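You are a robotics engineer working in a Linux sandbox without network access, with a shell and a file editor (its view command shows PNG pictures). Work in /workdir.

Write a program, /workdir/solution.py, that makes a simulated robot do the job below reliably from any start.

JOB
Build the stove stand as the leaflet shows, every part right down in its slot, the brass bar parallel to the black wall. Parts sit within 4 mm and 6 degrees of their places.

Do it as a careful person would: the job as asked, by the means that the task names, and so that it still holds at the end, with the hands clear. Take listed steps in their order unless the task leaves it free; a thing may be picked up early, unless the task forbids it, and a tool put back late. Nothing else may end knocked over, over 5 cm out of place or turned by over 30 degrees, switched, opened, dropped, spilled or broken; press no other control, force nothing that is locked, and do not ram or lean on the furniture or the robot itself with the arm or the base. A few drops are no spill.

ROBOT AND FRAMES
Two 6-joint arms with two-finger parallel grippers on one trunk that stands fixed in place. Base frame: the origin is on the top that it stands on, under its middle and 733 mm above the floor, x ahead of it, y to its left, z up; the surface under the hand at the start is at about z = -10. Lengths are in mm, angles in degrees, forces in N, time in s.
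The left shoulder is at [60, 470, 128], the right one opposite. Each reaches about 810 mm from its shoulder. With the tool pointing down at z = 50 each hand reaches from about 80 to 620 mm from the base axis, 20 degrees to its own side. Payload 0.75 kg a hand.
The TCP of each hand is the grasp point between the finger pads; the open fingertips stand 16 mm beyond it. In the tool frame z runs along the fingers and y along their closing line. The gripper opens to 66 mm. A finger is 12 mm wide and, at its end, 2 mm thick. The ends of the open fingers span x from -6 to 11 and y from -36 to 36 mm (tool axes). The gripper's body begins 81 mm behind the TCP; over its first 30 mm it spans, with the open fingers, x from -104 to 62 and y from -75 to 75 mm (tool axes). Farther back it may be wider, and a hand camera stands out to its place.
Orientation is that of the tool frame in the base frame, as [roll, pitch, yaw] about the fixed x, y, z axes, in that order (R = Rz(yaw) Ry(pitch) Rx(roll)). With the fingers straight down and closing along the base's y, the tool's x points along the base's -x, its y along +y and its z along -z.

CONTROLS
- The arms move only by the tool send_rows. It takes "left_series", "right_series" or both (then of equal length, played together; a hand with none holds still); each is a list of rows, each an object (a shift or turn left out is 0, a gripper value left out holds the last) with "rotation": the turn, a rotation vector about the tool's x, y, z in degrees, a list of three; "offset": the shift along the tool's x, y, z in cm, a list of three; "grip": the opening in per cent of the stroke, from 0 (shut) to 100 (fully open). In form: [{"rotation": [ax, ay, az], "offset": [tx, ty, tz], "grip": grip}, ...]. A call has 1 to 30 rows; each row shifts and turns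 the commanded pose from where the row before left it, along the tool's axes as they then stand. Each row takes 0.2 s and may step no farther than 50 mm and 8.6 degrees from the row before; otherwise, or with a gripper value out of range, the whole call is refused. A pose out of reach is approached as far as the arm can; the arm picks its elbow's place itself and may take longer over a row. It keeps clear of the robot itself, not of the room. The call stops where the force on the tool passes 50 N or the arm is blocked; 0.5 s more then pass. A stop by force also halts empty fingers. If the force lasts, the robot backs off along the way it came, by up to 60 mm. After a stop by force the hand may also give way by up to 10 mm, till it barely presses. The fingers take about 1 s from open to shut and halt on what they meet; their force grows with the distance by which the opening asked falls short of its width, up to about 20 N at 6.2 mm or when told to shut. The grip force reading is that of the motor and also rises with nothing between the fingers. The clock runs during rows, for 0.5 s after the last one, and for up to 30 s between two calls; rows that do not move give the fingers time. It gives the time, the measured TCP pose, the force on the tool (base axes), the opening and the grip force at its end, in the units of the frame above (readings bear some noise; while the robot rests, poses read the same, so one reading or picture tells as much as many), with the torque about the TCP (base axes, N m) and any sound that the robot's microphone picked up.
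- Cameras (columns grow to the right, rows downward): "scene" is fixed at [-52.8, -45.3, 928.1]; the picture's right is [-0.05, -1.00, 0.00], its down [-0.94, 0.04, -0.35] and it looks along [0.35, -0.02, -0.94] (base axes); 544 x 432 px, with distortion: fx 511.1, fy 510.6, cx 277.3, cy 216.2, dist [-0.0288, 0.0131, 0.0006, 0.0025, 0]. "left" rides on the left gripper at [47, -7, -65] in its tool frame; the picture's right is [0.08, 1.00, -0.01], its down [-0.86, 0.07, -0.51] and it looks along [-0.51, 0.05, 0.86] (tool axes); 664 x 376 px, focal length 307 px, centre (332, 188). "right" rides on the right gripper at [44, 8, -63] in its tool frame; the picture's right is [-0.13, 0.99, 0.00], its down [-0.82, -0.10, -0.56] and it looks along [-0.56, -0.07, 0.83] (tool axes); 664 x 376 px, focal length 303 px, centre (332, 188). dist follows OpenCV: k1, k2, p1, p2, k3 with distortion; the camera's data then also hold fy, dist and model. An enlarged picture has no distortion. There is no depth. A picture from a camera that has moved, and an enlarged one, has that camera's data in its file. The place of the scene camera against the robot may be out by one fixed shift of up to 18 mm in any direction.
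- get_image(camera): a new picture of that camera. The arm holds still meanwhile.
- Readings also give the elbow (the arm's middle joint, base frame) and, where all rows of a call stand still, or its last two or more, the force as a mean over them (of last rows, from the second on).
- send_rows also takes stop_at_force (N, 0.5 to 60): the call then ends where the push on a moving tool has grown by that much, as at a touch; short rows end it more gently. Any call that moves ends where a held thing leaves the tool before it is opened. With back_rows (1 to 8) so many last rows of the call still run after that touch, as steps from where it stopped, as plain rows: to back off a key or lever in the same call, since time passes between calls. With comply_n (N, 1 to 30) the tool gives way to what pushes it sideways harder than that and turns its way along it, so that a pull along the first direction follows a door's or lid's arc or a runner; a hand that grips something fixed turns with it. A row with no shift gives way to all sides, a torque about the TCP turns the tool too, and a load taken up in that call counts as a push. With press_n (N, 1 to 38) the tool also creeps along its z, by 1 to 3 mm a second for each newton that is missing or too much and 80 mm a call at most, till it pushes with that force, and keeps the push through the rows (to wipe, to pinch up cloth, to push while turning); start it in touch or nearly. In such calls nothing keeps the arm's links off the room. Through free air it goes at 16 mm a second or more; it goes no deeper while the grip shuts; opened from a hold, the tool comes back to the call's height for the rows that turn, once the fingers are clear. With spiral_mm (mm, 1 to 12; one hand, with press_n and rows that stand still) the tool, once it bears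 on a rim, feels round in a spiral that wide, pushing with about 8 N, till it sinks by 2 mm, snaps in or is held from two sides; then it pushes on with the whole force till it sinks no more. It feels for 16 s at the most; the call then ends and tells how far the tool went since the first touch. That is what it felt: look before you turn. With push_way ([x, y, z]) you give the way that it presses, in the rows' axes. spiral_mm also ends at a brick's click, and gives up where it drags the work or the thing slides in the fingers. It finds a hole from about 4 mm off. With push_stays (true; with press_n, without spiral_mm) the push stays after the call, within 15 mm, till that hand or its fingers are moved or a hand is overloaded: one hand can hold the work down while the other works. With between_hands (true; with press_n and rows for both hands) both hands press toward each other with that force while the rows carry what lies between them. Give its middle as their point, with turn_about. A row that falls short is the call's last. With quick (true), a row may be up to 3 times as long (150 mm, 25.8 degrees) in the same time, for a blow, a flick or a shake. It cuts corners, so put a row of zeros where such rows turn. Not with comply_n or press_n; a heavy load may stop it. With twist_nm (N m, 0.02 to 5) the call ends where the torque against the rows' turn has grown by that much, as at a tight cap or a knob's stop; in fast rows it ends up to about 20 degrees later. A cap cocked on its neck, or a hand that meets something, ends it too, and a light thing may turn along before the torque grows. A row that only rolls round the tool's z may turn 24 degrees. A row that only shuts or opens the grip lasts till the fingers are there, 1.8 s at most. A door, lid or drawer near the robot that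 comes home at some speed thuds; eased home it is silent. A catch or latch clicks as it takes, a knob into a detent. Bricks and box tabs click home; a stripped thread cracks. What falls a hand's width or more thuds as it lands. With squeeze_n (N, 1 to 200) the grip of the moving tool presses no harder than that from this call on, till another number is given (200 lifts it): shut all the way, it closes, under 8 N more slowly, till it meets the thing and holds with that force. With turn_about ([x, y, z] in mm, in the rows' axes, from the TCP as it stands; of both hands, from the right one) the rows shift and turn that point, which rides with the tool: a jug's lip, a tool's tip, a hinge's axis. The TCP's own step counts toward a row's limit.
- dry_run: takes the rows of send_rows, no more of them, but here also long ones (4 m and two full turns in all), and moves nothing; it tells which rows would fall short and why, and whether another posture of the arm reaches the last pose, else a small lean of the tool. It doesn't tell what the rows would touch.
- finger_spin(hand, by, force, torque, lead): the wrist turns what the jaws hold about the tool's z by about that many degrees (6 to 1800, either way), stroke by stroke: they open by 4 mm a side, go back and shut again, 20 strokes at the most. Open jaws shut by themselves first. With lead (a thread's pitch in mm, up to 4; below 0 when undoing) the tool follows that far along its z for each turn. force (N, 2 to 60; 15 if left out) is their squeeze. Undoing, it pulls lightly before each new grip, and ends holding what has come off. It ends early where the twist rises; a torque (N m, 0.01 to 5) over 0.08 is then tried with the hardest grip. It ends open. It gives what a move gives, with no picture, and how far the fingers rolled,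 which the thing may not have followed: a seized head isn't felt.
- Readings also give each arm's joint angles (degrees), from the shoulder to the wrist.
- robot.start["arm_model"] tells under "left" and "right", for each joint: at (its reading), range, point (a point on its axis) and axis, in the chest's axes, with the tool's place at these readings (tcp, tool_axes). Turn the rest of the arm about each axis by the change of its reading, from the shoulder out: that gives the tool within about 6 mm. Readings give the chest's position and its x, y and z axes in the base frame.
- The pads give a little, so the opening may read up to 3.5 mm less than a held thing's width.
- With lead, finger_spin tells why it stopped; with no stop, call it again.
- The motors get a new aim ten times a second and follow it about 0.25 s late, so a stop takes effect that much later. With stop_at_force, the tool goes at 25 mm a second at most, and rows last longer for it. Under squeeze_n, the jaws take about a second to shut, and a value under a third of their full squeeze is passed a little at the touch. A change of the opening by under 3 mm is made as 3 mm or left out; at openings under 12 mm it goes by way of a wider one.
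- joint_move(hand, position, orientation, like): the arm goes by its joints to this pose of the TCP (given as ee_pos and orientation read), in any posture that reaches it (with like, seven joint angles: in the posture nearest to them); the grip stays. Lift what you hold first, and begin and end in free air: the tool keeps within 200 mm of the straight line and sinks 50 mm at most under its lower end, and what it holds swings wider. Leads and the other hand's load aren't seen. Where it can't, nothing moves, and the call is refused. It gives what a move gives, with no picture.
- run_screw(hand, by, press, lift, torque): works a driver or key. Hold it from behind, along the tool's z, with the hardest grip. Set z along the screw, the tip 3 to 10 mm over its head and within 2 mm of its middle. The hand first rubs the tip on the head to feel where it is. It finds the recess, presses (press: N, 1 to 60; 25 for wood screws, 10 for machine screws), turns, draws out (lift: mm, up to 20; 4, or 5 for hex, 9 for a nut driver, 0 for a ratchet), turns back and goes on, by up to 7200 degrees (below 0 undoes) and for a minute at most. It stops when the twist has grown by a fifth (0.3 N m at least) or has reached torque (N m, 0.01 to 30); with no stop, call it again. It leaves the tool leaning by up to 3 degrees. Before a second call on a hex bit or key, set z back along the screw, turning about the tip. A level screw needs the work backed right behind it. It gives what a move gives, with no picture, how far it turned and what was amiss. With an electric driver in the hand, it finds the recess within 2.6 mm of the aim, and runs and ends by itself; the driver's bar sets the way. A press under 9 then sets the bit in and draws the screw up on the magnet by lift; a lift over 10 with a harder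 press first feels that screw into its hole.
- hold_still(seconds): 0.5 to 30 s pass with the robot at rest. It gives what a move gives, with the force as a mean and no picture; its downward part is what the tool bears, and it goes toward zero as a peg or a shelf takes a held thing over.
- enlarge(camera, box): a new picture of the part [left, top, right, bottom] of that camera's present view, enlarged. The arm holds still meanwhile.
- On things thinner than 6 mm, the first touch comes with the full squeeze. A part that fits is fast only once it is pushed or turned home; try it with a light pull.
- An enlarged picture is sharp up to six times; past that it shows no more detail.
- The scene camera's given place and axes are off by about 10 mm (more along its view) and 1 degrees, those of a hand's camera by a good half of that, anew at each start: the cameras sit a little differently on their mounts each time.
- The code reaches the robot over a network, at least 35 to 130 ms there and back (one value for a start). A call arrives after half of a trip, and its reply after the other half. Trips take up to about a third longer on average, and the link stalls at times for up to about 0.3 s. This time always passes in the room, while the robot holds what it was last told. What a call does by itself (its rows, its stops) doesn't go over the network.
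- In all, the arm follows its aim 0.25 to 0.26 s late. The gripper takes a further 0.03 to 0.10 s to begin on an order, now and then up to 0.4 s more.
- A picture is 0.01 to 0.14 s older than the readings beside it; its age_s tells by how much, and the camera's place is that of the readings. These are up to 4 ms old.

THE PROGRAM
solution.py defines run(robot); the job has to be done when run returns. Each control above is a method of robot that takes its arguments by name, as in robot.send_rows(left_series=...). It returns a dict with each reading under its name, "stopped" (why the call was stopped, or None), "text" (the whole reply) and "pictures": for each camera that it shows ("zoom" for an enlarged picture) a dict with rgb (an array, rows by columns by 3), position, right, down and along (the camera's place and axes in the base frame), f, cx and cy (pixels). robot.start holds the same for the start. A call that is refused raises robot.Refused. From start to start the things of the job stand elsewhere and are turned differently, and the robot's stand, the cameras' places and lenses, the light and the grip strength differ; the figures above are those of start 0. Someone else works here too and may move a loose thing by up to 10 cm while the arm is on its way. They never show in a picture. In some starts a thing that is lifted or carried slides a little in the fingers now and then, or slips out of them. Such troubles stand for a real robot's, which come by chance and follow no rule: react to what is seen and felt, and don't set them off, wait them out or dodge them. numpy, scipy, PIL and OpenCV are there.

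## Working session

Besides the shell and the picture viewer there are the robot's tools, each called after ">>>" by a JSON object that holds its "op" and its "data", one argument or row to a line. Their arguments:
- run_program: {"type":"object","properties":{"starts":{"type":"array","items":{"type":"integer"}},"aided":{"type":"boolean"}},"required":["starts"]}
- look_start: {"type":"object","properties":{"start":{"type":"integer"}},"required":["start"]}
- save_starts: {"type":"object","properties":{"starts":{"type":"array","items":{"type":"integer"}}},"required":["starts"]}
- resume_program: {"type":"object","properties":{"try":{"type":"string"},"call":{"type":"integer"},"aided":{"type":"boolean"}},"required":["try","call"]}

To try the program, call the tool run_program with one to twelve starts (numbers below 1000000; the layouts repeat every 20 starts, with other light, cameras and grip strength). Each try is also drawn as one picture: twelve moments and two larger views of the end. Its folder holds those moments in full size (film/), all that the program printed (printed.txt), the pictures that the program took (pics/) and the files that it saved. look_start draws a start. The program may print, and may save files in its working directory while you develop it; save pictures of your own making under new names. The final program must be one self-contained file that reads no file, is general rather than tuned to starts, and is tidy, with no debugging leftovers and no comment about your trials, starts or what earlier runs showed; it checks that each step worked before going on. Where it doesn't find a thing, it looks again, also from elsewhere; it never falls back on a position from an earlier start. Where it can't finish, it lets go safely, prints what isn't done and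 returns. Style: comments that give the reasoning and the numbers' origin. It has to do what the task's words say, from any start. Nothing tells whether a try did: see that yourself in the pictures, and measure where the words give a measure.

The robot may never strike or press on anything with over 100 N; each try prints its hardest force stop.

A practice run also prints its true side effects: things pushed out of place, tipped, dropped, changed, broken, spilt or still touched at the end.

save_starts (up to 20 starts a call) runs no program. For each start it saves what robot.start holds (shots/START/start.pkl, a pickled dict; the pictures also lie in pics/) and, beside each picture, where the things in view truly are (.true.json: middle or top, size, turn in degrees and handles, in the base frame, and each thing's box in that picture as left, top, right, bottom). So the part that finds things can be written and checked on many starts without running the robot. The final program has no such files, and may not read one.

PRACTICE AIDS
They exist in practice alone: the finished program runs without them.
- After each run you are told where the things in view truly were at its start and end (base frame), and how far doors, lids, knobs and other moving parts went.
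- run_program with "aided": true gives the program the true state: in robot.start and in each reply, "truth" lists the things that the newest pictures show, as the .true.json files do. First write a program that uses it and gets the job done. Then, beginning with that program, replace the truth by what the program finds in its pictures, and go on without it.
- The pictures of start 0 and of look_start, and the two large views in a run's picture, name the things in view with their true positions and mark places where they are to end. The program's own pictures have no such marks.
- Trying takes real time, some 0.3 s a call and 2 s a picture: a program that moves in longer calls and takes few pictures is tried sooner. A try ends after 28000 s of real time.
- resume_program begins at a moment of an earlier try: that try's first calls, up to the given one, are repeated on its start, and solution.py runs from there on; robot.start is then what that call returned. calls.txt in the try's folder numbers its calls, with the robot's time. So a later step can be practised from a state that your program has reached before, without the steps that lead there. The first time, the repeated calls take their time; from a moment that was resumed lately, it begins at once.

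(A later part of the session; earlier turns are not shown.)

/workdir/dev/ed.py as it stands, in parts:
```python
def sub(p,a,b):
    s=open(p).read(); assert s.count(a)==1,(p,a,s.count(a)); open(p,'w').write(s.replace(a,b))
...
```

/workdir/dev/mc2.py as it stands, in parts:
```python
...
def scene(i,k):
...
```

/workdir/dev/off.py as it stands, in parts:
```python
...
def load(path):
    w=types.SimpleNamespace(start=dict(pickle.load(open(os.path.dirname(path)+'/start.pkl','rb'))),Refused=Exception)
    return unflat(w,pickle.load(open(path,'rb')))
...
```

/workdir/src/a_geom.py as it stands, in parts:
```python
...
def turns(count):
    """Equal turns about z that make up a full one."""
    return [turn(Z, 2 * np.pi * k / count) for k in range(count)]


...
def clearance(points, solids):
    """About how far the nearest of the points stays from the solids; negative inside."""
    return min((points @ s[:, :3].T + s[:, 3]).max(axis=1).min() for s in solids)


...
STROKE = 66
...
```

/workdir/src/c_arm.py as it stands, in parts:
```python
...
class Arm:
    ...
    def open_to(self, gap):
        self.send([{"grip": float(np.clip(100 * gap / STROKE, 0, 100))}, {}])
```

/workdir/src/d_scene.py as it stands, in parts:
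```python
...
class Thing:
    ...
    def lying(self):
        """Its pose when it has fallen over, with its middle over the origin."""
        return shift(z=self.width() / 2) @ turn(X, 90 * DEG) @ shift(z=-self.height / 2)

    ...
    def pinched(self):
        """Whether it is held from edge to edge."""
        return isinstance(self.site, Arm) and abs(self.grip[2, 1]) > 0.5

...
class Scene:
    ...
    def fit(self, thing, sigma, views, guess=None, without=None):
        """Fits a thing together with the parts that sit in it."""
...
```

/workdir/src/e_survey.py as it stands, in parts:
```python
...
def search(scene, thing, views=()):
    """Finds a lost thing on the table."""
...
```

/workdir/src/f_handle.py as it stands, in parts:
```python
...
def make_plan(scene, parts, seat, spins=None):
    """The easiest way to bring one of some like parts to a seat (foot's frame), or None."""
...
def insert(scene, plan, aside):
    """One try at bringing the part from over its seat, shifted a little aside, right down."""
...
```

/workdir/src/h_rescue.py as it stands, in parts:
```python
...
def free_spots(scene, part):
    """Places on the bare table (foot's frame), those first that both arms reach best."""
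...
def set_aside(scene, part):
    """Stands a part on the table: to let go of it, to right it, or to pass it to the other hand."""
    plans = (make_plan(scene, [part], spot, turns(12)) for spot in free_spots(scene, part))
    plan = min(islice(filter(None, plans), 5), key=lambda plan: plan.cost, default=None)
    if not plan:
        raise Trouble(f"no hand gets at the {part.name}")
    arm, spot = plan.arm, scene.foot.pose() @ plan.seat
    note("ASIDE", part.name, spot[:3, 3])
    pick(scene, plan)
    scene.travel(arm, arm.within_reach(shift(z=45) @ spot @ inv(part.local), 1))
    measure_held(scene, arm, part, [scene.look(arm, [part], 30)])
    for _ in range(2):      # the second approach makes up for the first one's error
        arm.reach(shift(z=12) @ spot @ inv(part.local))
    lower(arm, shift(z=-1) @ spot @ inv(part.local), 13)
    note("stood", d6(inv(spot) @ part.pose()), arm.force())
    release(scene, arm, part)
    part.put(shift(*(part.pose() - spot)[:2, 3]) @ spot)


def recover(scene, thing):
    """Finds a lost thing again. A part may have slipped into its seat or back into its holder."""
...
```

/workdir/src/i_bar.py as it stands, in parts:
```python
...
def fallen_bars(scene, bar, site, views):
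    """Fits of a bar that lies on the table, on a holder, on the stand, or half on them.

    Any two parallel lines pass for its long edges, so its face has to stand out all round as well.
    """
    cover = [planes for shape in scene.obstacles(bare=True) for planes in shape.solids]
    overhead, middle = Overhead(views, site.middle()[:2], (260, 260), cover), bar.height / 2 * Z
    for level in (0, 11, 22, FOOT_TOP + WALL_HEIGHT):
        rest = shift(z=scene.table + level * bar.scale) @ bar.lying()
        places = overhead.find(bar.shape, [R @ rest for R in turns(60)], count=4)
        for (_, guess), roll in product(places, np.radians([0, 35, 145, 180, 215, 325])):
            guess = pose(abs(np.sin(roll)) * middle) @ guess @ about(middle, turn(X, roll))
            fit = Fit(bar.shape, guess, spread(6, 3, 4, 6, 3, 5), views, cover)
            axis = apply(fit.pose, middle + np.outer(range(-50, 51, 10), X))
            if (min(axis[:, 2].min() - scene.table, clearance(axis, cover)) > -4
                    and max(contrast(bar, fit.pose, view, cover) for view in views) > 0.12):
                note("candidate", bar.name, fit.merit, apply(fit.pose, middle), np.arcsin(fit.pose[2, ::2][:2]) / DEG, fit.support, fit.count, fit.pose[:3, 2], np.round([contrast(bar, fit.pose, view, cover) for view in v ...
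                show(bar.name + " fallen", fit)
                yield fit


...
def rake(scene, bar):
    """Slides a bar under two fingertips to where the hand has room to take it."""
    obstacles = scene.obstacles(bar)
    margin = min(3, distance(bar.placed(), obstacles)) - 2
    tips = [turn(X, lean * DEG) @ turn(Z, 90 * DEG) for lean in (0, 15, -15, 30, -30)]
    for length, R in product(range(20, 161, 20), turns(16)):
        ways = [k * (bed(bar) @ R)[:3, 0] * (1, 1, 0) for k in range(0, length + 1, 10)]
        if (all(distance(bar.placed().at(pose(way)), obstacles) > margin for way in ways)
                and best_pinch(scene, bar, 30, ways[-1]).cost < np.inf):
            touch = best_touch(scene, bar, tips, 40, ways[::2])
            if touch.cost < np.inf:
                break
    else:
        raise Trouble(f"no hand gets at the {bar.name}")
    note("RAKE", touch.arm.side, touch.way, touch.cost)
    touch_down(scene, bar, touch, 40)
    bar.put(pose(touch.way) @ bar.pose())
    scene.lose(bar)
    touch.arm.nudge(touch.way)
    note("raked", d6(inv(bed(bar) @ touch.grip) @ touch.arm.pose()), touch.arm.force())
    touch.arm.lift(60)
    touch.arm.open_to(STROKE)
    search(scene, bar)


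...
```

```bash
cd /workdir && cat src/f_handle.py
```

```text
# ---------------------------------------------------------------- planning

# The part is first thought of as turned by one of its symmetries, so that y is the closing line.
Plan = namedtuple("Plan", "cost arm part symmetry grip seat")


def effort(scene, arm, T, rise, hand, obstacles):
    """The cost of working at a tool pose that is reached from straight above."""
    strain = max(arm.strain(T), arm.strain(shift(z=rise) @ T))
    if strain > 1:
        return np.inf
    body = scene.room(GRIPPER_BODY.at(T), obstacles)
    if body < 5 or scene.room(hand.at(T), obstacles) < 0:
        return np.inf
    return 2 * strain ** 2 + max(0, 1 - body / 30) + 0.3 * (arm.inverse(T)[5] / np.pi) ** 2


def make_plan(scene, parts, seat, spins=None):
    """The easiest way to bring one of some like parts to a seat (foot's frame), or None."""
    hand = gripper_shape(min(STROKE, parts[0].width() + 12))
    seats = [seat @ R for R in spins or parts[0].turns]
    best = Plan(np.inf, *[None] * 5)
    for part in parts:
        obstacles, held = scene.obstacles(part), part.site in scene.arms
        symmetries = part.turns + part.flips
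        rise = part.entry() + 8 if held else max(42, part.entry() + 20)
        options = [((0, inv(part.local)), part.site)] if held else product(part.grips(), scene.arms)
        for (cost, grip), arm in options:
            if cost >= best.cost:
                continue
            picks = [0] if held else [
                effort(scene, arm, part.pose() @ R @ grip, 52, hand, obstacles) for R in symmetries]
            if cost + min(picks) >= best.cost:
                continue
            puts = [effort(scene, arm, scene.foot.pose() @ T @ grip, rise, hand, obstacles)
                    for T in seats]
            if cost + min(picks) + min(puts) < best.cost:
                best = Plan(cost + min(picks) + min(puts), arm, part, symmetries[np.argmin(picks)],
                            grip, seats[np.argmin(puts)])
    if best.arm: note("PLAN", best.part.name, best.arm.side, best.cost, np.arcsin(best.grip[2, 0]) / DEG)
    return best if best.arm else None


def watch(scene, plan):
    """Sends the free hand to where it sees the part over its seat, and a plate not edge-on."""
    arm, part, foot = scene.other(plan.arm), plan.part, scene.foot
    mouth = foot.pose() @ shift(z=part.entry() + 5) @ plan.seat
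    busy = [gripper_shape(20).at(mouth @ plan.grip)]
    points, target = apply(mouth, part.shape.points[::5]), apply(mouth, part.height / 2 * Z)
    cover = [planes for shape in scene.obstacles(part) + busy for planes in shape.solids]
    passes = [blend(plan.arm.pose(), shift(z=30) @ mouth @ plan.grip, k / 3) for k in range(4)]
    obstacles = scene.obstacles() + busy + [scene.limb(plan.arm, T) for T in passes]

    def merit(T):
        if arm.strain(T) > 0.9 or scene.room(scene.limb(arm, T), obstacles) < 30:
            return -np.inf
        sight = unit((T @ arm.mount)[:3, 3] - target)
        facing = abs(sight @ mouth[:3, 1]) + (len(part.turns) > 2)
        return (arm.would_see(T, points, cover) + min(facing, 0.55)
                + 0.5 * arm.would_see(T, foot.placed().points[::5]))

    middle = (target + foot.pose()[:3, 3] + 100 * Z) / 2
    choices = [arm.viewpoint(middle, far, lean, heading) for far, lean, heading
               in product((350, 430), (42, 30, 18), (0, -25, 25, -50, 50))] + [arm.folded(45)]
    merits, now = np.array([merit(T) for T in choices]), merit(arm.pose())
    note("watch", merits.max(), now)
    for k in np.argsort(-merits + 0.003 * np.arange(len(merits)))[:4]:
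        if merits[k] > now + 0.15 and not scene.route(arm, choices[k])[1]:
            scene.travel(arm, choices[k])
            break


# ---------------------------------------------------------------- measuring at the work

def locate(scene, arm, part):
    """Measures a part that is about to be picked, as this arm sees it."""
    base = part.site or part
    fit = scene.fit(base, scene.doubt(base, 6, 1.5), [scene.look(arm, [base, part], 20)])
    # From so near, a part that has shifted in its slot spoils much of its holder's fit.
    if fit.support < (0.4 if part.site else FOUND):
        raise scene.lose(base)
    base.put(fit.pose)
    if part.site:
        fit = scene.fit(part, PLAY[part.kind], [scene.look(arm, [part])])
        if fit.support < 0.5:
            raise scene.lose(part)
        part.put(fit.pose, base)


def both_views(scene, arm, part):
    """A picture from each hand, both placed by the stand as the first one sees it."""
    foot, views = scene.foot, []
    for eye in (arm, scene.other(arm)):
        view = scene.look(eye, [foot, part, *scene.on(foot)])
        for wider in (1, 3):
            fit = scene.fit(foot, wider * spread(2.5, 2.5, 1.5, .3, .3, .8), [view], without=part)
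            if fit.support > FOUND:
                if not views:
                    foot.put(fit.pose)
                view.camera = foot.pose() @ inv(fit.pose) @ view.camera
                views.append(view)
                break
    if not views:
        raise scene.lose(foot)
    return views


def between_pads(part):
    """A held part's pose in the tool frame, centred and squared up as the flat pads force it."""
    return twist(untwist(part.local @ part.grip) * (1, 0, 1, 0, 1, 0)) @ inv(part.grip)


def measure_held(scene, arm, part, views):
    """Measures how a part sits in the fingers. It may have slid down or swivelled in them."""
    guess = arm.pose() @ between_pads(part)
    sigma = spread(2.5, .7, 3, .8, 3, .01 if part.round else .8)
    depth = part.height - apply(inv(part.local), FINGERTIP)[2]
    fits = {slide: scene.fit(part, sigma, views, shift(z=-slide) @ guess)
            for slide in range(-8, max(1, int(depth)), 8)}
    fit = fits[max(fits, key=lambda slide: fits[slide].merit - 0.001 * abs(slide))]
    if fit.support < FOUND:
        fit = scene.fit(part, sigma * (3, 2, 3, 2, 6, 1), views, guess)
    if fit.support < 0.5 or not holds(arm, part):
        raise Trouble(f"the {part.name} doesn't show in the fingers")
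    part.put(fit.pose, arm)
    note("grip", part.kind, d6(part.local @ part.grip), [round(f.support, 2) for f in fits.values()])


def mouth_of(scene, part, seat, views):
    """The pose, in the foot's frame, at which a part begins to enter its seat.

    The parts that take it have some play in their own seats, so they are measured too.
    """
    mouth = shift(z=part.entry()) @ seat

    def tops(kind, axis):
        """The tops of the two parts of a kind that lie on an axis of the mouth, in its frame."""
        found = []
        for guide in scene.built:
            if guide.kind == kind and abs((inv(seat) @ guide.local)[1 - axis, 3]) < 20:
                fit = scene.fit(guide, spread(.6, .3, .3, .7, .7, 1), views)
                if fit.support > FOUND:
                    guide.put(fit.pose, scene.foot)
                found.append(apply(inv(mouth) @ guide.local, guide.height * Z))
        note("tops", kind, found)
        return sorted(found, key=lambda top: top[axis])

    if part.kind in ("wall", "bar"):
        a, b = tops("post" if part.kind == "wall" else "wall", 0)
        middle = (a + b) / 2
        if part.name == "brass bar":        # its lap has to line up with the other two notches
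            middle[0] = np.mean(tops("wall", 1), axis=0)[0]
        if part.name == "steel bar":
            lap, = tops("bar", 0)
            middle[:2] = lap[0], (middle[1] + 2 * lap[1]) / 3
        mouth = mouth @ pose(middle) @ turn(Z, np.arctan2(*(b - a)[1::-1]))
    if part.kind == "burner":
        dish, = (thing for thing in scene.built if thing.kind == "dish")
        mouth[:2, 3] = dish.local[:2, 3]
    return mouth


def seated(scene, part, seat, T):
    """Whether a part at T is well within the 4 mm and 6 degrees that the job allows."""
    errors = [inv(scene.foot.pose() @ seat @ R) @ T for R in part.turns]
    error = max(errors, key=np.trace)
    middle = part.height / 2 * Z
    turned = untwist(error)[3:] * (1, 1, not part.round)
    note("seated?", part.name, apply(error, middle) - middle, turned / DEG)
    return norm(apply(error, middle) - middle) < 3.2 and norm(turned) < 5 * DEG


# ---------------------------------------------------------------- picking and placing

def holds(arm, part):
    """Empty fingers shut to zero, and the pads give by up to 3.5 mm."""
    return max(0.25, part.width() - 3.5) < arm.gap() < part.width() + 2.5


def lower(arm, goal, most):
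    """Goes straight down to a pose. A joint that sticks makes up for it later, hence the limit."""
    for _ in range(3):
        height = (arm.pose() - goal)[2, 3]
        if height > 2 and arm.force()[2] < 20:
            arm.nudge(-min(height, most) * Z)


def pick(scene, plan):
    arm, part, grip = plan.arm, plan.part, plan.grip
    if part.site is arm:
        return
    part.local = part.local @ plan.symmetry
    # At this height the fingertips are just over the part's top.
    clear = part.placed().bounds[1][2] - apply(part.pose() @ grip, FINGERTIP)[2] + 6
    arm.open_to(STROKE)
    scene.travel(arm, shift(z=clear + 20) @ part.pose() @ grip)
    watch(scene, plan)
    arm.reach(shift(z=clear + 14) @ part.pose() @ grip)
    locate(scene, arm, part)
    goal = part.pose() @ grip
    arm.open_to(part.width() + 13)
    play = np.array([2.5, min(2, (arm.gap() - part.width()) / 3)])
    for _ in range(4):
        arm.reach(shift(z=clear) @ goal)
        if np.all(abs((arm.pose() - goal)[:2, 3] @ goal[:2, :2]) < play):
            break
    lower(arm, goal, clear)
    note("at", d6(inv(goal) @ arm.pose()))
    # Fingers too far down the dish or the burner would keep it out of its seat.
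    error = (arm.pose() - goal)[:3, 3]
    if norm(error[:2]) > 6 or not (-2 if part.round else -10) < error[2] < 5:
        raise Trouble(f"the fingers don't get round the {part.name}")
    arm.open_to(0)
    note("shut", d6(inv(goal) @ arm.pose()), arm.gap(), part.width())
    if not holds(arm, part):
        raise scene.lose(part)
    part.put(part.pose(), arm)
    part.grip = grip
    scene.rise(arm)


def release(scene, arm, part, site=None):
    arm.open_to(part.width() + 16)
    part.put(part.pose(), site)
    arm.lift(42)
    scene.rise(arm)
    arm.open_to(STROKE)


def insert(scene, plan, aside):
    """One try at bringing the part from over its seat, shifted a little aside, right down."""
    arm, part, seat = plan.arm, plan.part, plan.seat
    # The steel bar meets the brass bar's top before it gets to the notches.
    clear = (BAR_HEIGHT - NOTCH_DEPTH) * scene.scale * (part.name == "steel bar")
    arm.reach(shift(z=part.entry() + clear + 7) @ scene.foot.pose() @ seat @ inv(part.local))
    views = both_views(scene, arm, part)
    measure_held(scene, arm, part, views)
    mouth = pose(aside) @ scene.foot.pose() @ mouth_of(scene, part, seat, views)
    home = scene.foot.pose() @ seat

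    def depth():
        return (mouth - part.pose())[2, 3]

    def misfit():
        reach, along, across = SLACK[part.kind]
        ends = np.outer((-reach, reach), X) * scene.scale
        return abs((apply(inv(mouth) @ part.pose(), ends) - ends)[:, :2] / (along, across)).max()

    arm.align(shift(z=clear + 4) @ mouth @ inv(part.local), part.local[:3, 3], misfit)
    note("aligned", d6(inv(mouth) @ part.pose()), aside)
    arm.nudge((depth() - 7) * Z)
    note("ENTRY", part.kind, depth() > 3.3, d6(inv(mouth) @ part.pose()), arm.force())
    if depth() < 3.3:       # a part that stands on the rim lets the soft arm sink by up to 3 mm
        return False
    # All parts slide home by their own weight, and pressing would also pull the hand sideways.
    # The arm presses with about 1 N per mm, so short strokes keep a jam gentle.
    lag = 0
    while part.entry() - depth() > 2 and lag < 9:
        stroke, before = min(part.entry() - depth(), 22), depth()
        arm.nudge(-stroke * Z, 45)
        lag = max(0, lag + stroke - (depth() - before))
        note("down", d6(inv(mouth) @ part.pose()), part.entry(), lag, arm.force())
    if part.entry() - depth() > 3:
        return False
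    for _ in range(3):      # nothing but the hand centres a bar along its notches
        if part.kind == "bar" and norm((home - part.pose())[:2, 3]) > 1.5:
            arm.nudge((home - part.pose())[:3, 3] * (1, 1, 0), 20)
            note("centre", d6(inv(home) @ part.pose()), arm.force())
    # A part that is caught can slide or swivel in the fingers while the hand goes on down. Few of
    # its edges show now, so such a pose has to fit clearly better to be believed.
    views = both_views(scene, arm, part)
    down = scene.fit(part, PLAY[part.kind] / 3, views, home)
    free = scene.fit(part, spread(4, 1, 6, 1, 10, .01), views)
    note("home?", down.support, free.support)
    return down.support > max(0.4, free.support - 0.15) or seated(scene, part, seat, free.pose)


def place(scene, plan):
    arm, part, seat, foot = plan.arm, plan.part, plan.seat, scene.foot
    # The first look is from high enough for a part that has slid down in the fingers.
    over = shift(z=part.entry() + 32) @ foot.pose() @ seat @ inv(part.local)
    part.slots[foot] = seat
    scene.travel(arm, arm.within_reach(over, 1))
    watch(scene, plan)
    measure_held(scene, arm, part, both_views(scene, arm, part))
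    # After a miss the hand is found aside. How much of that came before the touch isn't known.
    drift = np.zeros(3)
    for share in (0, 0.3, 0, 0.5, 0.15):
        if insert(scene, plan, -share * drift):
            break
        drift = np.clip(share * drift + (part.pose() - foot.pose() @ seat)[:3, 3], -4, 4) * (X + Y)
        scene.rise(arm)
    else:
        if not part.flat:       # a new grip may do better
            set_aside(scene, part)
        raise Trouble(f"the {part.name} doesn't go in")
    release(scene, arm, part, foot)
    views = both_views(scene, arm, part)
    fit = scene.fit(part, 1.5 * PLAY[part.kind], views, foot.pose() @ seat)
    if fit.support < 0.5:
        raise scene.lose(part)
    part.put(fit.pose, foot)
```

```bash
cd /workdir && cat src/e_survey.py
```

```text
# ---------------------------------------------------------------- calibration

# Two rounds of poses from which to look over the table: swing, lean and radius of Arm.folded().
ROUNDS = (((0, 10, 260), (35, 10, 260), (70, 0, 220), (105, 0, 180)),
          ((-15, 0, 180), (20, 0, 180), (50, 10, 300), (85, 0, 260), (120, 0, 180)))
# From where to see the foot, so that every joint varies: the arguments of Arm.viewpoint().
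SIGHTS = ((350, 10, 0, 0), (360, 35, 0, 0), (285, 20, 40, 0), (245, 5, 0, 80), (245, 5, 0, -80),
          (285, 20, -40, 0))
TABLE = (310, 0), (410, 660)        # the middle and half size of all that the arms reach
# A shape that is truly there has 0.7 to 1 of its edges borne out, a wrong one 0.2 to 0.5.
FOUND = 0.6


def tour(scene, arm, lookouts):
    scene.park(scene.other(arm))
    for lookout in lookouts:
        scene.travel(arm, arm.folded(*lookout))
        yield scene.look(arm)


def calibrate_mount(scene, arm):
    """Finds where the camera truly sits on the hand, from the open fingers in its pictures."""
    outline, views = finger_shape(STROKE), []
    for view in tour(scene, arm, ROUNDS[0]):
        views.append(view.moved(arm.mount, fingers=[]))
        if len(views) > 1:
            fit = Fit(Shape(outline.points, outline.directions), np.eye(4),
                      spread(5, 5, 5, .4, .4, .4), views[-2:], trials=4000)
            note("mount", arm.side, untwist(fit.pose)[:3], fit.support)
            if fit.support > FOUND:
                arm.mount = inv(fit.pose) @ arm.mount
                return
    raise Trouble(f"the {arm.side} camera doesn't show its fingers")


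def sight_foot(scene, view, middle, half):
    """The foot's pose and size in one picture, or None. Size and distance are not yet told apart."""
    overhead, options = Overhead([view], middle, half), []
    for size in 1.07 ** np.arange(-3, 4):
        rests = [shift(z=scene.table + FOOT_TOP * (1 - size)) @ R for R in turns(72)[:18]]
        (score, guess), = overhead.find(SHAPES["foot"].scaled(size), rests, count=1)
        options.append((score, size, guess))
    _, size, guess = max(options)
    fit = Fit(SHAPES["foot"].scaled(size), guess, spread(6, 6, 15, 3, 3, 3), [view], trials=3000)
    show("sight", fit)
    # With this much freedom, a false fit gets up to two thirds of its edges borne out.
    return (fit.pose, size) if fit.support > 0.8 and fit.count > 150 else None


def gather_sightings(scene, arm):
    """Looks at the foot from several sides. Gives the joint readings with its pose and size."""
    for view in tour(scene, arm, ROUNDS[0][1:] + ROUNDS[1]):
        first, sightings = sight_foot(scene, view, *TABLE), []
        if not first:
            continue
        target = np.r_[first[0][:2, 3], scene.table + FOOT_TOP]
        for sight in SIGHTS:
            scene.travel(arm, arm.within_reach(arm.viewpoint(target, *sight)))
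            found = sight_foot(scene, scene.look(arm), target[:2], (200, 200))
            if found:
                sightings.append((arm, arm.joints(), *found))
                target[:2] = found[0][:2, 3]
        if len(sightings) >= 4:
            return sightings
    raise Trouble(f"the {arm.side} camera doesn't find the foot")


def calibrate(scene):
    """Fits the joints' errors and the kit's size so that all sightings show one level foot."""
    sightings = []
    for arm in scene.arms:
        calibrate_mount(scene, arm)
        sightings += gather_sightings(scene, arm)
    first = sightings[0][2]
    # What a camera truly measures is the pose of a foot of unit size in its own frame.
    measured = []
    for arm, q, foot, size in sightings:
        foot = min((foot @ R for R in turns(4)), key=lambda T: angle_between(T, first))
        seen = inv(arm.forward(q) @ arm.mount) @ foot
        measured.append((arm, q, seen[:3, 3] / size, seen[:3, :3]))

    def unpack(p):
        own = {arm: (c[:10], about(FINGERTIP, twist(np.r_[0, 0, 0, c[10:]])) @ arm.mount)
               for arm, c in zip(scene.arms, p[5:].reshape(2, 13) * DEG)}
        return pose(p[:3]) @ turn(Z, p[3] * DEG), 1 + p[4] / 100, own

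    def misfit(p):
        level, scale, own = unpack(p)
        # Joints are off by a few degrees, and the camera is turned by about half a degree.
        result = [p[5:] / np.tile([2] * 10 + [0.6] * 3, 2)]
        for arm, q, position, axes in measured:
            calibration, mount = own[arm]
            camera = arm.forward(q + arm.joint_error(q, calibration)) @ mount
            error = untwist(inv(level) @ camera @ pose(position * scale, axes))
            result.append(error / spread(1, 1, 1, .25, .25, .25))
        return np.concatenate(result)

    start = np.r_[first[:3, 3], yaw_of(first) / DEG, np.zeros(27)]
    solution = least_squares(misfit, start, loss="soft_l1", f_scale=2, max_nfev=60, ftol=1e-4)
    note("joints", len(sightings), solution.x[:5], solution.fun[26:].reshape(-1, 6).std(0))
    if np.mean(abs(solution.fun[26:].reshape(-1, 6)).max(axis=1) > 8) > 0.25:
        raise Trouble("the sightings of the foot don't agree")
    level, scene.scale, own = unpack(solution.x)
    for arm in scene.arms:
        arm.calibration, arm.mount = own[arm]
    scene.foot, scene.table = Thing("foot", scene.scale, level), level[2, 3]
    scene.things.append(scene.foot)


# ---------------------------------------------------------------- finding the things

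# A thing's colour; the height and width of the patch that has it and its least share there; and
# the support that a fit needs. Plain edges are seen best, but are also most easily mistaken.
Looks = namedtuple("Looks", "colour height width share support")
LOOKS = {"foot": Looks("grey", 24, 120, .5, .65), "plate holder": Looks("wood", 20, 120, .45, .78),
         "post holder": Looks("wood", 20, 50, .6, .63), "dish": Looks("brass", 10, 40, .6, .58),
         "burner": Looks("purple", 15, 50, .08, .7), "post": Looks("grey", 18, 15, .3, .77)}


def overview(scene, lookouts):
    return [view for arm in scene.arms if not scene.on(arm) for view in tour(scene, arm, lookouts)]


def circle_round(scene, thing, headings, margin=None):
    """Pictures of a thing's place from several sides, enlarged if a margin is given."""
    arm = scene.nearest_arm(thing.middle())
    for heading in headings:
        scene.face(arm, thing.middle(), heading)
        yield scene.look(arm, [thing, *scene.on(thing)], margin) if margin else scene.look(arm)


def ever_wider(scene, thing, views):
    """Batches of views to search in: those at hand or of its last place, then the whole table."""
    if views:
        yield views, TABLE
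    else:
        yield list(circle_round(scene, thing, (-40, 40))), (thing.middle()[:2], (260, 260))
    for lookouts in ROUNDS[::-1]:
        yield overview(scene, lookouts), TABLE


def rests(scene, thing):
    """The ways in which a thing may rest over the table's origin, in groups, likeliest first."""
    groups, levels = [turns(120)[:1 if thing.round else 120 // len(thing.turns)]], [[0]]
    if thing.grip is not None:
        # What slips from the fingers may fall over, and land on the foot or a holder, or half so.
        fallen = [R @ thing.lying() for R in turns(60)]
        groups = {"post": [fallen[:30], turns(24)[:6]], "burner": [*groups, fallen[::2]],
                  "dish": groups}[thing.kind]
        levels.append([FOOT_TOP * thing.scale * share for share in (0.5, 1)])
    return [[shift(z=scene.table + z) @ T for T in group for z in heights]
            for heights, group in product(levels, groups)]


def confirm(scene, thing):
    """Whether close looks find a thing about where it is thought to be, and in free space."""
    # A holder's long edges and its row of slots also fit some way along from its true place.
    slips = range(-60, 61, 15) if thing.kind == "holder" else [0]
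    needed = LOOKS[thing.name].support
    for view in circle_round(scene, thing, (0, 40, -40), 60):
        fit = max((scene.fit(thing, scene.doubt(thing, 8, 3), [view], thing.pose() @ shift(x))
                   for x in slips), key=lambda fit: fit.count * fit.support)
        thing.put(fit.pose)
        if fit.support < needed - 0.2 or distance(thing.placed(), scene.obstacles(bare=True)) < -6:
            break
        if fit.support > needed and fit.count > 50:
            return True
    return False


def search(scene, thing, views=()):
    """Finds a lost thing on the table."""
    looks, last = LOOKS[thing.name], thing.pose()
    cover = [planes for shape in scene.obstacles() for planes in shape.grown(7).solids]
    for batch, area in ever_wider(scene, thing, views):
        overhead = Overhead(batch, *area, cover)
        tint = overhead.tint(looks.colour, scene.table + looks.height)
        bonus = 0.4 * np.minimum(smoothed(tint, looks.width) / looks.share, 1)
        bonus -= 0.3 * (looks.colour == "wood") * smoothed(tint, 330)     # that is the floor
        if not views:       # it is likelier to be near its last place
            bonus -= norm((overhead.cells - last[:3, 3])[..., :2], axis=2) / 4000
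        for group in rests(scene, thing):
            for score, guess in overhead.find(thing.shape, group, bonus):
                note("candidate", thing.name, score, apply(guess, thing.height / 2 * Z), guess[:3, 2], yaw_of(guess) / DEG)
                thing.put(guess)
                if not thing.lies():        # the slots on it have to keep their order
                    thing.put(min((guess @ R for R in thing.turns),
                                  key=lambda T: angle_between(T, last)))
                if score > 0.5 and confirm(scene, thing):
                    scene.lost.remove(thing)
                    return
    thing.put(last)
    raise Trouble(f"the {thing.name} isn't to be found")


def find_leaflet(scene, views):
    """Finds the leaflet's lower edge, a long straight line on the table, to keep clear of it."""
    cover = [planes for shape in scene.obstacles() for planes in shape.grown(8).solids]
    overhead = Overhead(views, (530, 0), (270, 600), cover)
    line = Shape.drawn([np.outer((-170, 170), X)], [], 4)
    rests = [shift(z=scene.table + 2) @ turn(Z, angle * DEG) for angle in range(-130, -50, 2)]
    (score, middle), = overhead.find(line, rests, count=1)
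    # It goes on to either side for as long as the edge shows, on the whole.
    scores = overhead.scores(line.scaled(0.02).at(pose(-middle[:3, 3] * (1, 1, 0)) @ middle))
    ends = []
    for side in (-1, 1):
        steps = side * np.arange(150, 350, CELL)
        evidence = overhead.read(scores, apply(middle, np.outer(steps, X)))
        ends.append(steps[np.argmax(np.cumsum(evidence - 0.15))] + side * 10)
    note("leaflet", score, middle[:2, 3], yaw_of(middle) / DEG, ends)
    if score > 0.25:
        # It is up to 300 high and leans back by at least 0.6 of that.
        half, centre = np.ptp(ends) / 2, np.mean(ends)
        face = [rectangle(half, 1, z, centre, 0.6 * z) for z in range(30, 301, 30)]
        scene.fixtures.append(bulk(rectangle(half, 110, 0, centre, 110), *face).at(middle))


def look_round(scene, thing, headings=(0, 45, -45), margin=50):
    """Pictures of a thing from three sides, each placed by the thing itself."""
    views = []
    for view in circle_round(scene, thing, headings, margin):
        fit = scene.fit(thing, scene.doubt(thing, 5, 1.5), [view])
        if fit.support > FOUND:
            view.camera = thing.pose() @ inv(fit.pose) @ view.camera
            views.append(view)
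    if len(views) < 2:
        raise scene.lose(thing)
    return views


def slotted(holder, name, x):
    """A part as it would stand in one of a holder's slots."""
    slot = pose(np.array([x, 0, SLOT_FLOOR[name.split()[-1]]]) * holder.scale)
    return Thing(name, holder.scale, slot @ turn(Z, 90 * DEG), holder)


def sort_plates(scene, holder, views):
    """The slots of the red walls, the black wall, the brass bar and the steel bar.

    Colours shift from start to start, so the plates are only compared with each other.
    """
    def support(name, x):
        part = slotted(holder, name, x)
        return scene.fit(part, PLAY[part.kind], views).support

    def colour(x, z):
        """The log of the colour on a plate's face at a height. Edge-on, it is easily missed."""
        points = np.array([(x, y, z) for y in range(-40, 41, 4)]) * holder.scale
        points = apply(holder.pose(), points)
        slants = [abs(unit(view.camera[:3, 3] - points[10]) @ holder.pose()[:3, 0])
                  for view in views]
        samples = [view.sample(view.project(points)[None])[0, view.shows(points)]
                   for view, slant in zip(views, slants) if slant > 0.3 * max(slants)]
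        return np.log(5 + np.median(np.vstack([*samples, (128, 128, 128)]), axis=0))

    # Walls reach up to 76 and bars to 34.
    slots = sorted(PLATE_SLOTS, key=lambda x: support("brass bar", x) - support("black wall", x))
    note("slots", slots, [colour(x, 60) @ (1, -1, 0) for x in slots[:4]], [colour(x, 29) @ (1, 0, -1) for x in slots[4:]])
    return (sorted(slots[:4], key=lambda x: colour(x, 60) @ (-1, 1, 0))
            + sorted(slots[4:], key=lambda x: colour(x, 29) @ (-1, 0, 1)))


def stock(scene, holder):
    """Sees which part stands in which slot of a holder, and how."""
    views = look_round(scene, holder)
    if holder.name == "post holder":
        names, slots = ["post"] * 4, POST_SLOTS
    else:
        names, slots = PLATES, sort_plates(scene, holder, views)
    scene.things += [slotted(holder, name, x) for name, x in zip(names, slots)]
    for part in scene.on(holder):
        part.slots[holder] = part.local
        fit = scene.fit(part, PLAY[part.kind], views)
        if fit.support > FOUND:
            part.put(fit.pose, holder)
```

```bash
cd /workdir && sed -n 95,188p src/b_vision.py; cat dev/ed.py; cat dev/x32.py
```

```text
    def edge_offsets(self, pixels, normals, reach):
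        """How far along each normal the picture has an edge, to a fraction of a pixel, or inf."""
        steps = np.arange(-reach - 1.5, reach + 1.6, 0.5)
        line = pixels[:, None] + steps[:, None] * normals[:, None]
        along = (normals[:, ::-1] * (1, -1))[:, None]
        profile = np.mean([self.sample(line + k * along) for k in (-1.5, 0, 1.5)], axis=0)
        slope = abs(profile[:, 4:] - profile[:, :-4]).max(axis=2) / 2
        before, here, after = slope[:, :-2], slope[:, 1:-1], slope[:, 2:]
        steps = steps[3:-3]
        peaks = (here >= before) & (here > after) & (here > 0.8 * self.threshold)
        merit = peaks * here * np.exp(-(steps / reach) ** 2)
        best = np.arange(len(pixels)), merit.argmax(axis=1)
        bend = np.minimum(before[best] - 2 * here[best] + after[best], -1e-6)
        offsets = steps[best[1]] + 0.25 * (before[best] - after[best]) / bend
        return np.where(peaks[best], offsets, np.inf)


class Fit:
    """The pose near a guess at which a shape's edges lie best on the edges in some views.

    sigma is the guess's spread and cover holds the solids that may be in the way. Afterwards,
    support is the share of the visible edge points that the pictures bear out, and count is the
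    number of those points. Fits are compared by their merit, which also weighs the guess.
    """

    def __init__(self, shape, guess, sigma, views, cover=(), trials=1500):
        self.shape, self.guess, self.sigma = shape, guess, sigma
        self.views, self.cover = views, list(cover)
        results = [self.refine(T) for T in (guess, self.search(trials))]
        self.merit, self.support, self.count, self.pose = max(results, key=lambda r: r[0])

    def visible(self, T, most):
        """For each view, up to so many of the edge points that it shows, with their directions."""
        placed = self.shape.at(T)
        for view in self.views:
            shown = np.flatnonzero(view.shows(placed.points, placed.solids + self.cover))
            if len(shown) >= 8:
                shown = shown[np.linspace(0, len(shown) - 1, min(most, len(shown))).astype(int)]
                yield view, self.shape.points[shown], self.shape.directions[shown]

    def search(self, trials):
        """Breeds random poses from coarse to fine; a local fit would stick on a parallel edge."""
        seen = list(self.visible(self.guess, 150 // len(self.views) + 20))
        if not seen:
            return self.guess
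        linear = [view.linearise(self.guess, points, ways) for view, points, ways in seen]
        flow = np.vstack([f for *_, f in linear]) * self.sigma
        moments, axes = np.linalg.eigh(np.einsum("nki,nkj->ij", flow, flow) / len(flow))
        pixels_per_sigma = np.sqrt(np.maximum(moments, 1e-9))
        tolerance = max(1.5, 0.6 * pixels_per_sigma[-1])
        random = np.random.default_rng(0)
        tries = random.normal(size=(trials, 6)) * 1.2
        tries[0] = 0
        while True:
            twists = tries * self.sigma
            turns = Rotation.from_rotvec(twists[:, 3:]).as_matrix().transpose(0, 2, 1)
            hits = []
            for (view, points, _), (_, normals, _) in zip(seen, linear):
                pixels = view.project(apply(self.guess, points @ turns + twists[:, None, :3]))
                pixels = np.clip(pixels + 0.5, 0, view.size - 1).astype(int)
                gaps = view.distances[direction_bin(normals), pixels[..., 1], pixels[..., 0]]
                hits.append(np.maximum(0, 1 - gaps / (1.5 * tolerance)))
            merit = np.hstack(hits).mean(axis=1) - 0.002 * (tries ** 2).sum(axis=1)
            parents = tries[np.argsort(-merit)[:trials // 60]]
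            if tolerance <= 1.0:
                break
            tolerance = max(1.0, 0.65 * tolerance)
            steps = random.normal(size=(len(parents), 24, 6))
            steps *= np.minimum(0.6, 0.7 * tolerance / pixels_per_sigma)
            tries = np.vstack([parents, (parents[:, None] + steps @ axes.T).reshape(-1, 6)])
        return self.guess @ twist(parents[0] * self.sigma)

    def refine(self, T):
        """Robust Gauss-Newton steps on the distances to the edges, held by the guess."""
        seen = list(self.visible(T, 500))
        if not seen:
            return 0.0, 0.0, 0, T
        for reach in (4, 3, 3, 2, 2, 2):
            slopes, offsets = [], []
            for view, points, directions in seen:
                pixels, normals, flow = view.linearise(T, points, directions)
                slopes.append(np.einsum("nk,nki->ni", normals, flow))
                offsets.append(view.edge_offsets(pixels, normals, reach))
            slopes, offsets = np.vstack(slopes), np.concatenate(offsets)
            found = np.isfinite(offsets)
            slopes, offsets, step = slopes[found], offsets[found], np.zeros(6)
            stray = untwist(inv(self.guess) @ T) / self.sigma
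            for _ in range(3):
                weighted = slopes.T / (1 + ((offsets - slopes @ step) / (reach / 4)) ** 2)
                information = weighted @ slopes + np.diag(self.sigma ** -2.0)
                step = np.linalg.solve(information, weighted @ offsets - stray / self.sigma)
            T = T @ twist(step)
        count = int((abs(offsets - slopes @ step) < 1.2).sum())
        return count / len(found) - 0.004 * stray @ stray, count / len(found), count, T
def sub(p,a,b):
    s=open(p).read(); assert s.count(a)==1,(p,a,s.count(a)); open(p,'w').write(s.replace(a,b))
def between(p,a,b,new):
    s=open(p).read(); i=s.index(a); j=s.index(b,i) if b else len(s); open(p,'w').write(s[:i]+new+s[j:])


def run(robot):
    sc=restore(robot,'/workdir/runs/028_start96/ck314.pkl')
    try: build(sc);print('built')
    except Trouble as t: print(t)
```

```bash
cd /workdir && python3 - <<'E'
import sys; sys.path.insert(0,'dev')
from ed import *
sub('src/i_bar.py','    touch.arm.open_to(STROKE)\n    search(scene, bar)','    touch.arm.open_to(STROKE)\n    recover(scene, bar)')
sub('src/i_bar.py','''            if (min(axis[:, 2].min() - scene.table, clearance(axis, cover)) > -4
''','''            if (fit.merit > 0.78 and min(axis[:, 2].min() - scene.table, clearance(axis, cover)) > -4
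''')
sub('src/h_rescue.py','''    plans = (make_plan(scene, [part], spot, turns(12)) for spot in free_spots(scene, part))
''','''    rests = [part.lying() @ R for R in part.turns] if part.pinched() else [np.eye(4)]
    spins = [R @ rest for R, rest in product(turns(12), rests)]
    plans = (make_plan(scene, [part], spot, spins) for spot in free_spots(scene, part))
''')
E
ls runs | tail -8; grep -n -E "REPLY|TROUBLE|candidate|route" runs/032_start62/log.txt | sed -n '1,400p' | grep -n -B12 -A14 -m1 "force" | cut -c1-200; ls runs/032_start62 runs/032_start62/film
```

```text
032_start60
032_start62
032_start63
032_start64
032_start65
032_start66
032_start69
032_start70
150-478:[287] route left 0 22 30
151-479:[289] route left 0 22 30
152-480:[291] route left 0 22 30
153-481:[293] route left 0 22 30
154-482:[294] route right 0 22 30
155-483:[296] route right 0 22 30
156-484:[298] route right 0 22 30
157-485:[300] route right 0 22 30
158-486:[302] route right 0 22 30
159-487:[304] candidate steel bar 0.64 [ 653.   -435.     -2.38] [ 0.98 -0.21  0.  ] 78.0
160-488:[304] route right 0 22 30
161-496:[307] route right 0 22 30
162:497:[308] REPLY 598.7 stopped in row 15 (right hand): the force on the tool passed its limit at 70 N (the readings are from after the stop); the commanded pose is now the measured one []
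163-498:[309] TROUBLE stopped in row 15 (right hand): the force on the tool passed its limit at 70 N (the readings are from after the stop)
164-500:[313] route right 0 22 30
165-501:[315] route right 0 22 30
166-502:[316] REPLY 611.3 stopped in row 15 (right hand): the force on the tool passed its limit at 69 N (the readings are from after the stop); the commanded pose is now the measured one []
167-503:[317] TROUBLE stopped in row 15 (right hand): the force on the tool passed its limit at 69 N (the readings are from after the stop)
168-505:[321] route right 0 22 30
169-506:[323] route right 0 22 30
170-507:[324] REPLY 623.8 stopped in row 15 (right hand): the force on the tool passed its limit at 77 N (the readings are from after the stop); the commanded pose is now the measured one []
171-508:[325] TROUBLE stopped in row 15 (right hand): the force on the tool passed its limit at 77 N (the readings are from after the stop)
172-510:[329] route right 0 22 30
173-511:[331] route right 0 22 30
174-512:[332] REPLY 636.1 stopped in row 15 (right hand): the force on the tool passed its limit at 67 N (the readings are from after the stop); the commanded pose is now the measured one []
175-513:[333] TROUBLE stopped in row 15 (right hand): the force on the tool passed its limit at 67 N (the readings are from after the stop)
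176-515:[337] route right 0 22 30
runs/032_start62:
calls.txt
ck116.pkl
ck178.pkl
ck239.pkl
ck313.pkl
ck321.pkl
ck329.pkl
ck337.pkl
ck96.pkl
film
film.png
log.txt
ov
pics
printed.txt
solution.py
start.pkl

runs/032_start62/film:
00_0s.png
01_28s.png
02_56s.png
03_91s.png
04_121s.png
05_160s.png
06_198s.png
07_250s.png
08_320s.png
09_427s.png
10_531s.png
11_657s.png
```

```bash
cd /workdir && sed -n '300,325p' runs/032_start62/calls.txt | cut -c1-260; sed -n 485,503p runs/032_start62/log.txt | cut -c1-200; cat dev/off.py; cd dev; python3 - <<'E'
import pickle,numpy as np
np.set_printoptions(precision=1,suppress=True,linewidth=200)
for n in (313,321,329):
    d=pickle.load(open(f'../runs/032_start62/ck{n}.pkl','rb'))
    print({k:v for k,v in d['rd'].items() if 'right' in k or 'left_ee' in k or 'left_elbow' in k})
for t in d['things']:
    if t[3] is None: print(t[0],t[2][:3,3])
E
```

```text
300 579.9 s enlarge
301 582.7 s send_rows
302 582.8 s enlarge
303 585.6 s send_rows
304 585.6 s enlarge
305 593.4 s send_rows
306 594.5 s send_rows
307 594.6 s enlarge
308 598.7 s send_rows
309 599.5 s joint_move
310 600.5 s send_rows
311 601.5 s send_rows
312 602.4 s send_rows
313 603.4 s send_rows
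314 607.7 s send_rows
315 607.7 s enlarge
316 611.3 s send_rows
317 612.1 s joint_move
318 613.0 s send_rows
319 614.0 s send_rows
320 615.0 s send_rows
321 616.0 s send_rows
322 619.8 s send_rows
323 619.9 s enlarge
324 623.8 s send_rows
325 624.6 s joint_move
[300] route right 0 22 30
[302] route right 0 22 30
[304] candidate steel bar 0.64 [ 653.   -435.     -2.38] [ 0.98 -0.21  0.  ] 78.0
[304] route right 0 22 30
[307]     steel bar [-3.68 -6.39  8.29 39.56  2.69 -0.31] sup 0.81 229
[307]     steel bar [ 2.45 -9.46 17.85 23.77 -0.21 -2.  ] sup 0.99 282
[307]     steel bar [-10.38  -0.09  17.94   3.88  -1.9    0.01] sup 0.56 157
[307]     steel bar [ 7.52  7.05  5.92 40.42 -2.97  0.15] sup 0.77 192
[307]     steel bar [ 0.27  6.63 -7.23  4.7  -3.28  0.76] sup 0.77 193
[307]     steel bar [-1.75 -0.8  -9.13  4.92  1.87 -0.04] sup 0.39 99
[307] contrast 0.01
[307] route right 0 22 30
[308] REPLY 598.7 stopped in row 15 (right hand): the force on the tool passed its limit at 70 N (the readings are from after the stop); the commanded pose is now the measured one []
[309] TROUBLE stopped in row 15 (right hand): the force on the tool passed its limit at 70 N (the readings are from after the stop)
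[313] CHECKPOINT 0 603.4
[313] route right 0 22 30
[315] route right 0 22 30
[316] REPLY 611.3 stopped in row 15 (right hand): the force on the tool passed its limit at 69 N (the readings are from after the stop); the commanded pose is now the measured one []
[317] TROUBLE stopped in row 15 (right hand): the force on the tool passed its limit at 69 N (the readings are from after the stop)
import sys,glob,pickle,os,time,types
sys.path.insert(0,'/workdir');os.chdir('/tmp')
import solution as S
from solution import *
S.note=lambda *a:None;S.show=lambda *a:None
def load(path):
    w=types.SimpleNamespace(start=dict(pickle.load(open(os.path.dirname(path)+'/start.pkl','rb'))),Refused=Exception)
    return unflat(w,pickle.load(open(path,'rb')))
def cks(d): return sorted(glob.glob(d+'/ck*.pkl'),key=lambda p:int(p.split('ck')[-1][:-4]))
import json
def views_of(sc,d,calls,K=None):
    """views for enlarge calls (numbers as in calls.txt)"""
    en=[int(l.split()[0]) for l in open(d+'/calls.txt') if 'enlarge' in l]
    fs=sorted(glob.glob(d+'/pics/*_zoom.png'),key=lambda p:int(os.path.basename(p).split('_')[0]))
    raw=Scene(types.SimpleNamespace(start=pickle.load(open(d+'/start.pkl','rb'))));out=[]
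    for c,f in zip(en,fs):
        if c in calls:
            j=json.load(open(f[:-3]+'json'));j=j.get('camera',j) if isinstance(j.get('camera'),dict) else j
            cam=pose(j['position'],Rotation.from_matrix(np.c_[j['right'],j['down'],j['along']]).as_matrix())
            k=int(np.argmin([abs(j['f']-a.lens.f) for a in raw.arms]));k=k if K is None else K;arm=sc.arms[k]
            T=arm.corrected(arm.inverse(cam@inv(raw.arms[k].mount)))
            j['rgb']=cv2.imread(f)[...,::-1]
            out.append(View(j,T@arm.mount,finger_shape(STROKE,.6).at(inv(arm.mount)).solids))
    return out
{'left_ee_pos': [321.7, 468.8, 315.6], 'left_elbow': [-8.1, 472.1, 425.8], 'right_ee_pos': [576.2, -561.7, 230.0], 'right_orientation': [179.1, 23.2, -119.7], 'right_contact_force': [-2.4, 0.8, 3.7], 'right_wrist_torque': [-0.1, -0.32, -0.1], 'right_finger_gap': 65.7, 'right_gripper_force': 0.1, 'right_joint angles': [-18.6, 33.2, 0.0, 43.9, 23.2, 98.5, -74.8], 'right_elbow': [263.1, -538.0, 346.0], 'right_mean force': [-2.72, 0.37, 3.4], "right joints allow a turn about the tool's z of": [250.0, -100.0], 'stopped in row 15 (right hand)': 'the force on the tool passed its limit at 70 N (the readings are from after the stop); the commanded pose is now the measured one'}
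{'left_ee_pos': [321.7, 468.8, 315.6], 'left_elbow': [-8.1, 472.1, 425.8], 'right_ee_pos': [583.6, -553.7, 206.2], 'right_orientation': [178.1, 22.3, -131.0], 'right_contact_force': [-1.0, 0.0, 3.6], 'right_wrist_torque': [-0.05, -0.21, -0.02], 'right_finger_gap': 65.7, 'right_gripper_force': 0.0, 'right_joint angles': [-16.8, 30.1, 0.0, 53.5, 21.1, 88.7, -65.3], 'right_elbow': [252.8, -529.0, 357.9], 'right_mean force': [-1.0, 0.15, 3.42], "right joints allow a turn about the tool's z of": [240.0, -110.0], 'stopped in row 15 (right hand)': 'the force on the tool passed its limit at 69 N (the readings are from after the stop); the commanded pose is now the measured one'}
{'left_ee_pos': [321.7, 468.8, 315.7], 'left_elbow': [-8.1, 472.1, 425.8], 'right_ee_pos': [580.3, -557.9, 204.3], 'right_orientation': [179.2, 22.3, -125.3], 'right_contact_force': [-1.7, 0.2, 6.0], 'right_wrist_torque': [-0.08, -0.45, -0.13], 'right_finger_gap': 65.7, 'right_gripper_force': 0.0, 'right_joint angles': [-17.5, 30.6, 0.0, 53.0, 21.4, 90.1, -71.2], 'right_elbow': [255.0, -531.0, 355.9], 'right_mean force': [-1.96, -0.24, 4.62], "right joints allow a turn about the tool's z of": [240.0, -100.0], 'stopped in row 15 (right hand)': 'the force on the tool passed its limit at 77 N (the readings are from after the stop); the commanded pose is now the measured one'}
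foot [258.3 -10.7  -3. ]
plate holder [ 242.5 -233.7   -2.5]
post holder [360.3 255.8  -5.2]
steel bar [ 653.5 -432.6  -13.9]
burner [217.6 239.3  -5.8]
dish [504.  213.   -4.3]
```

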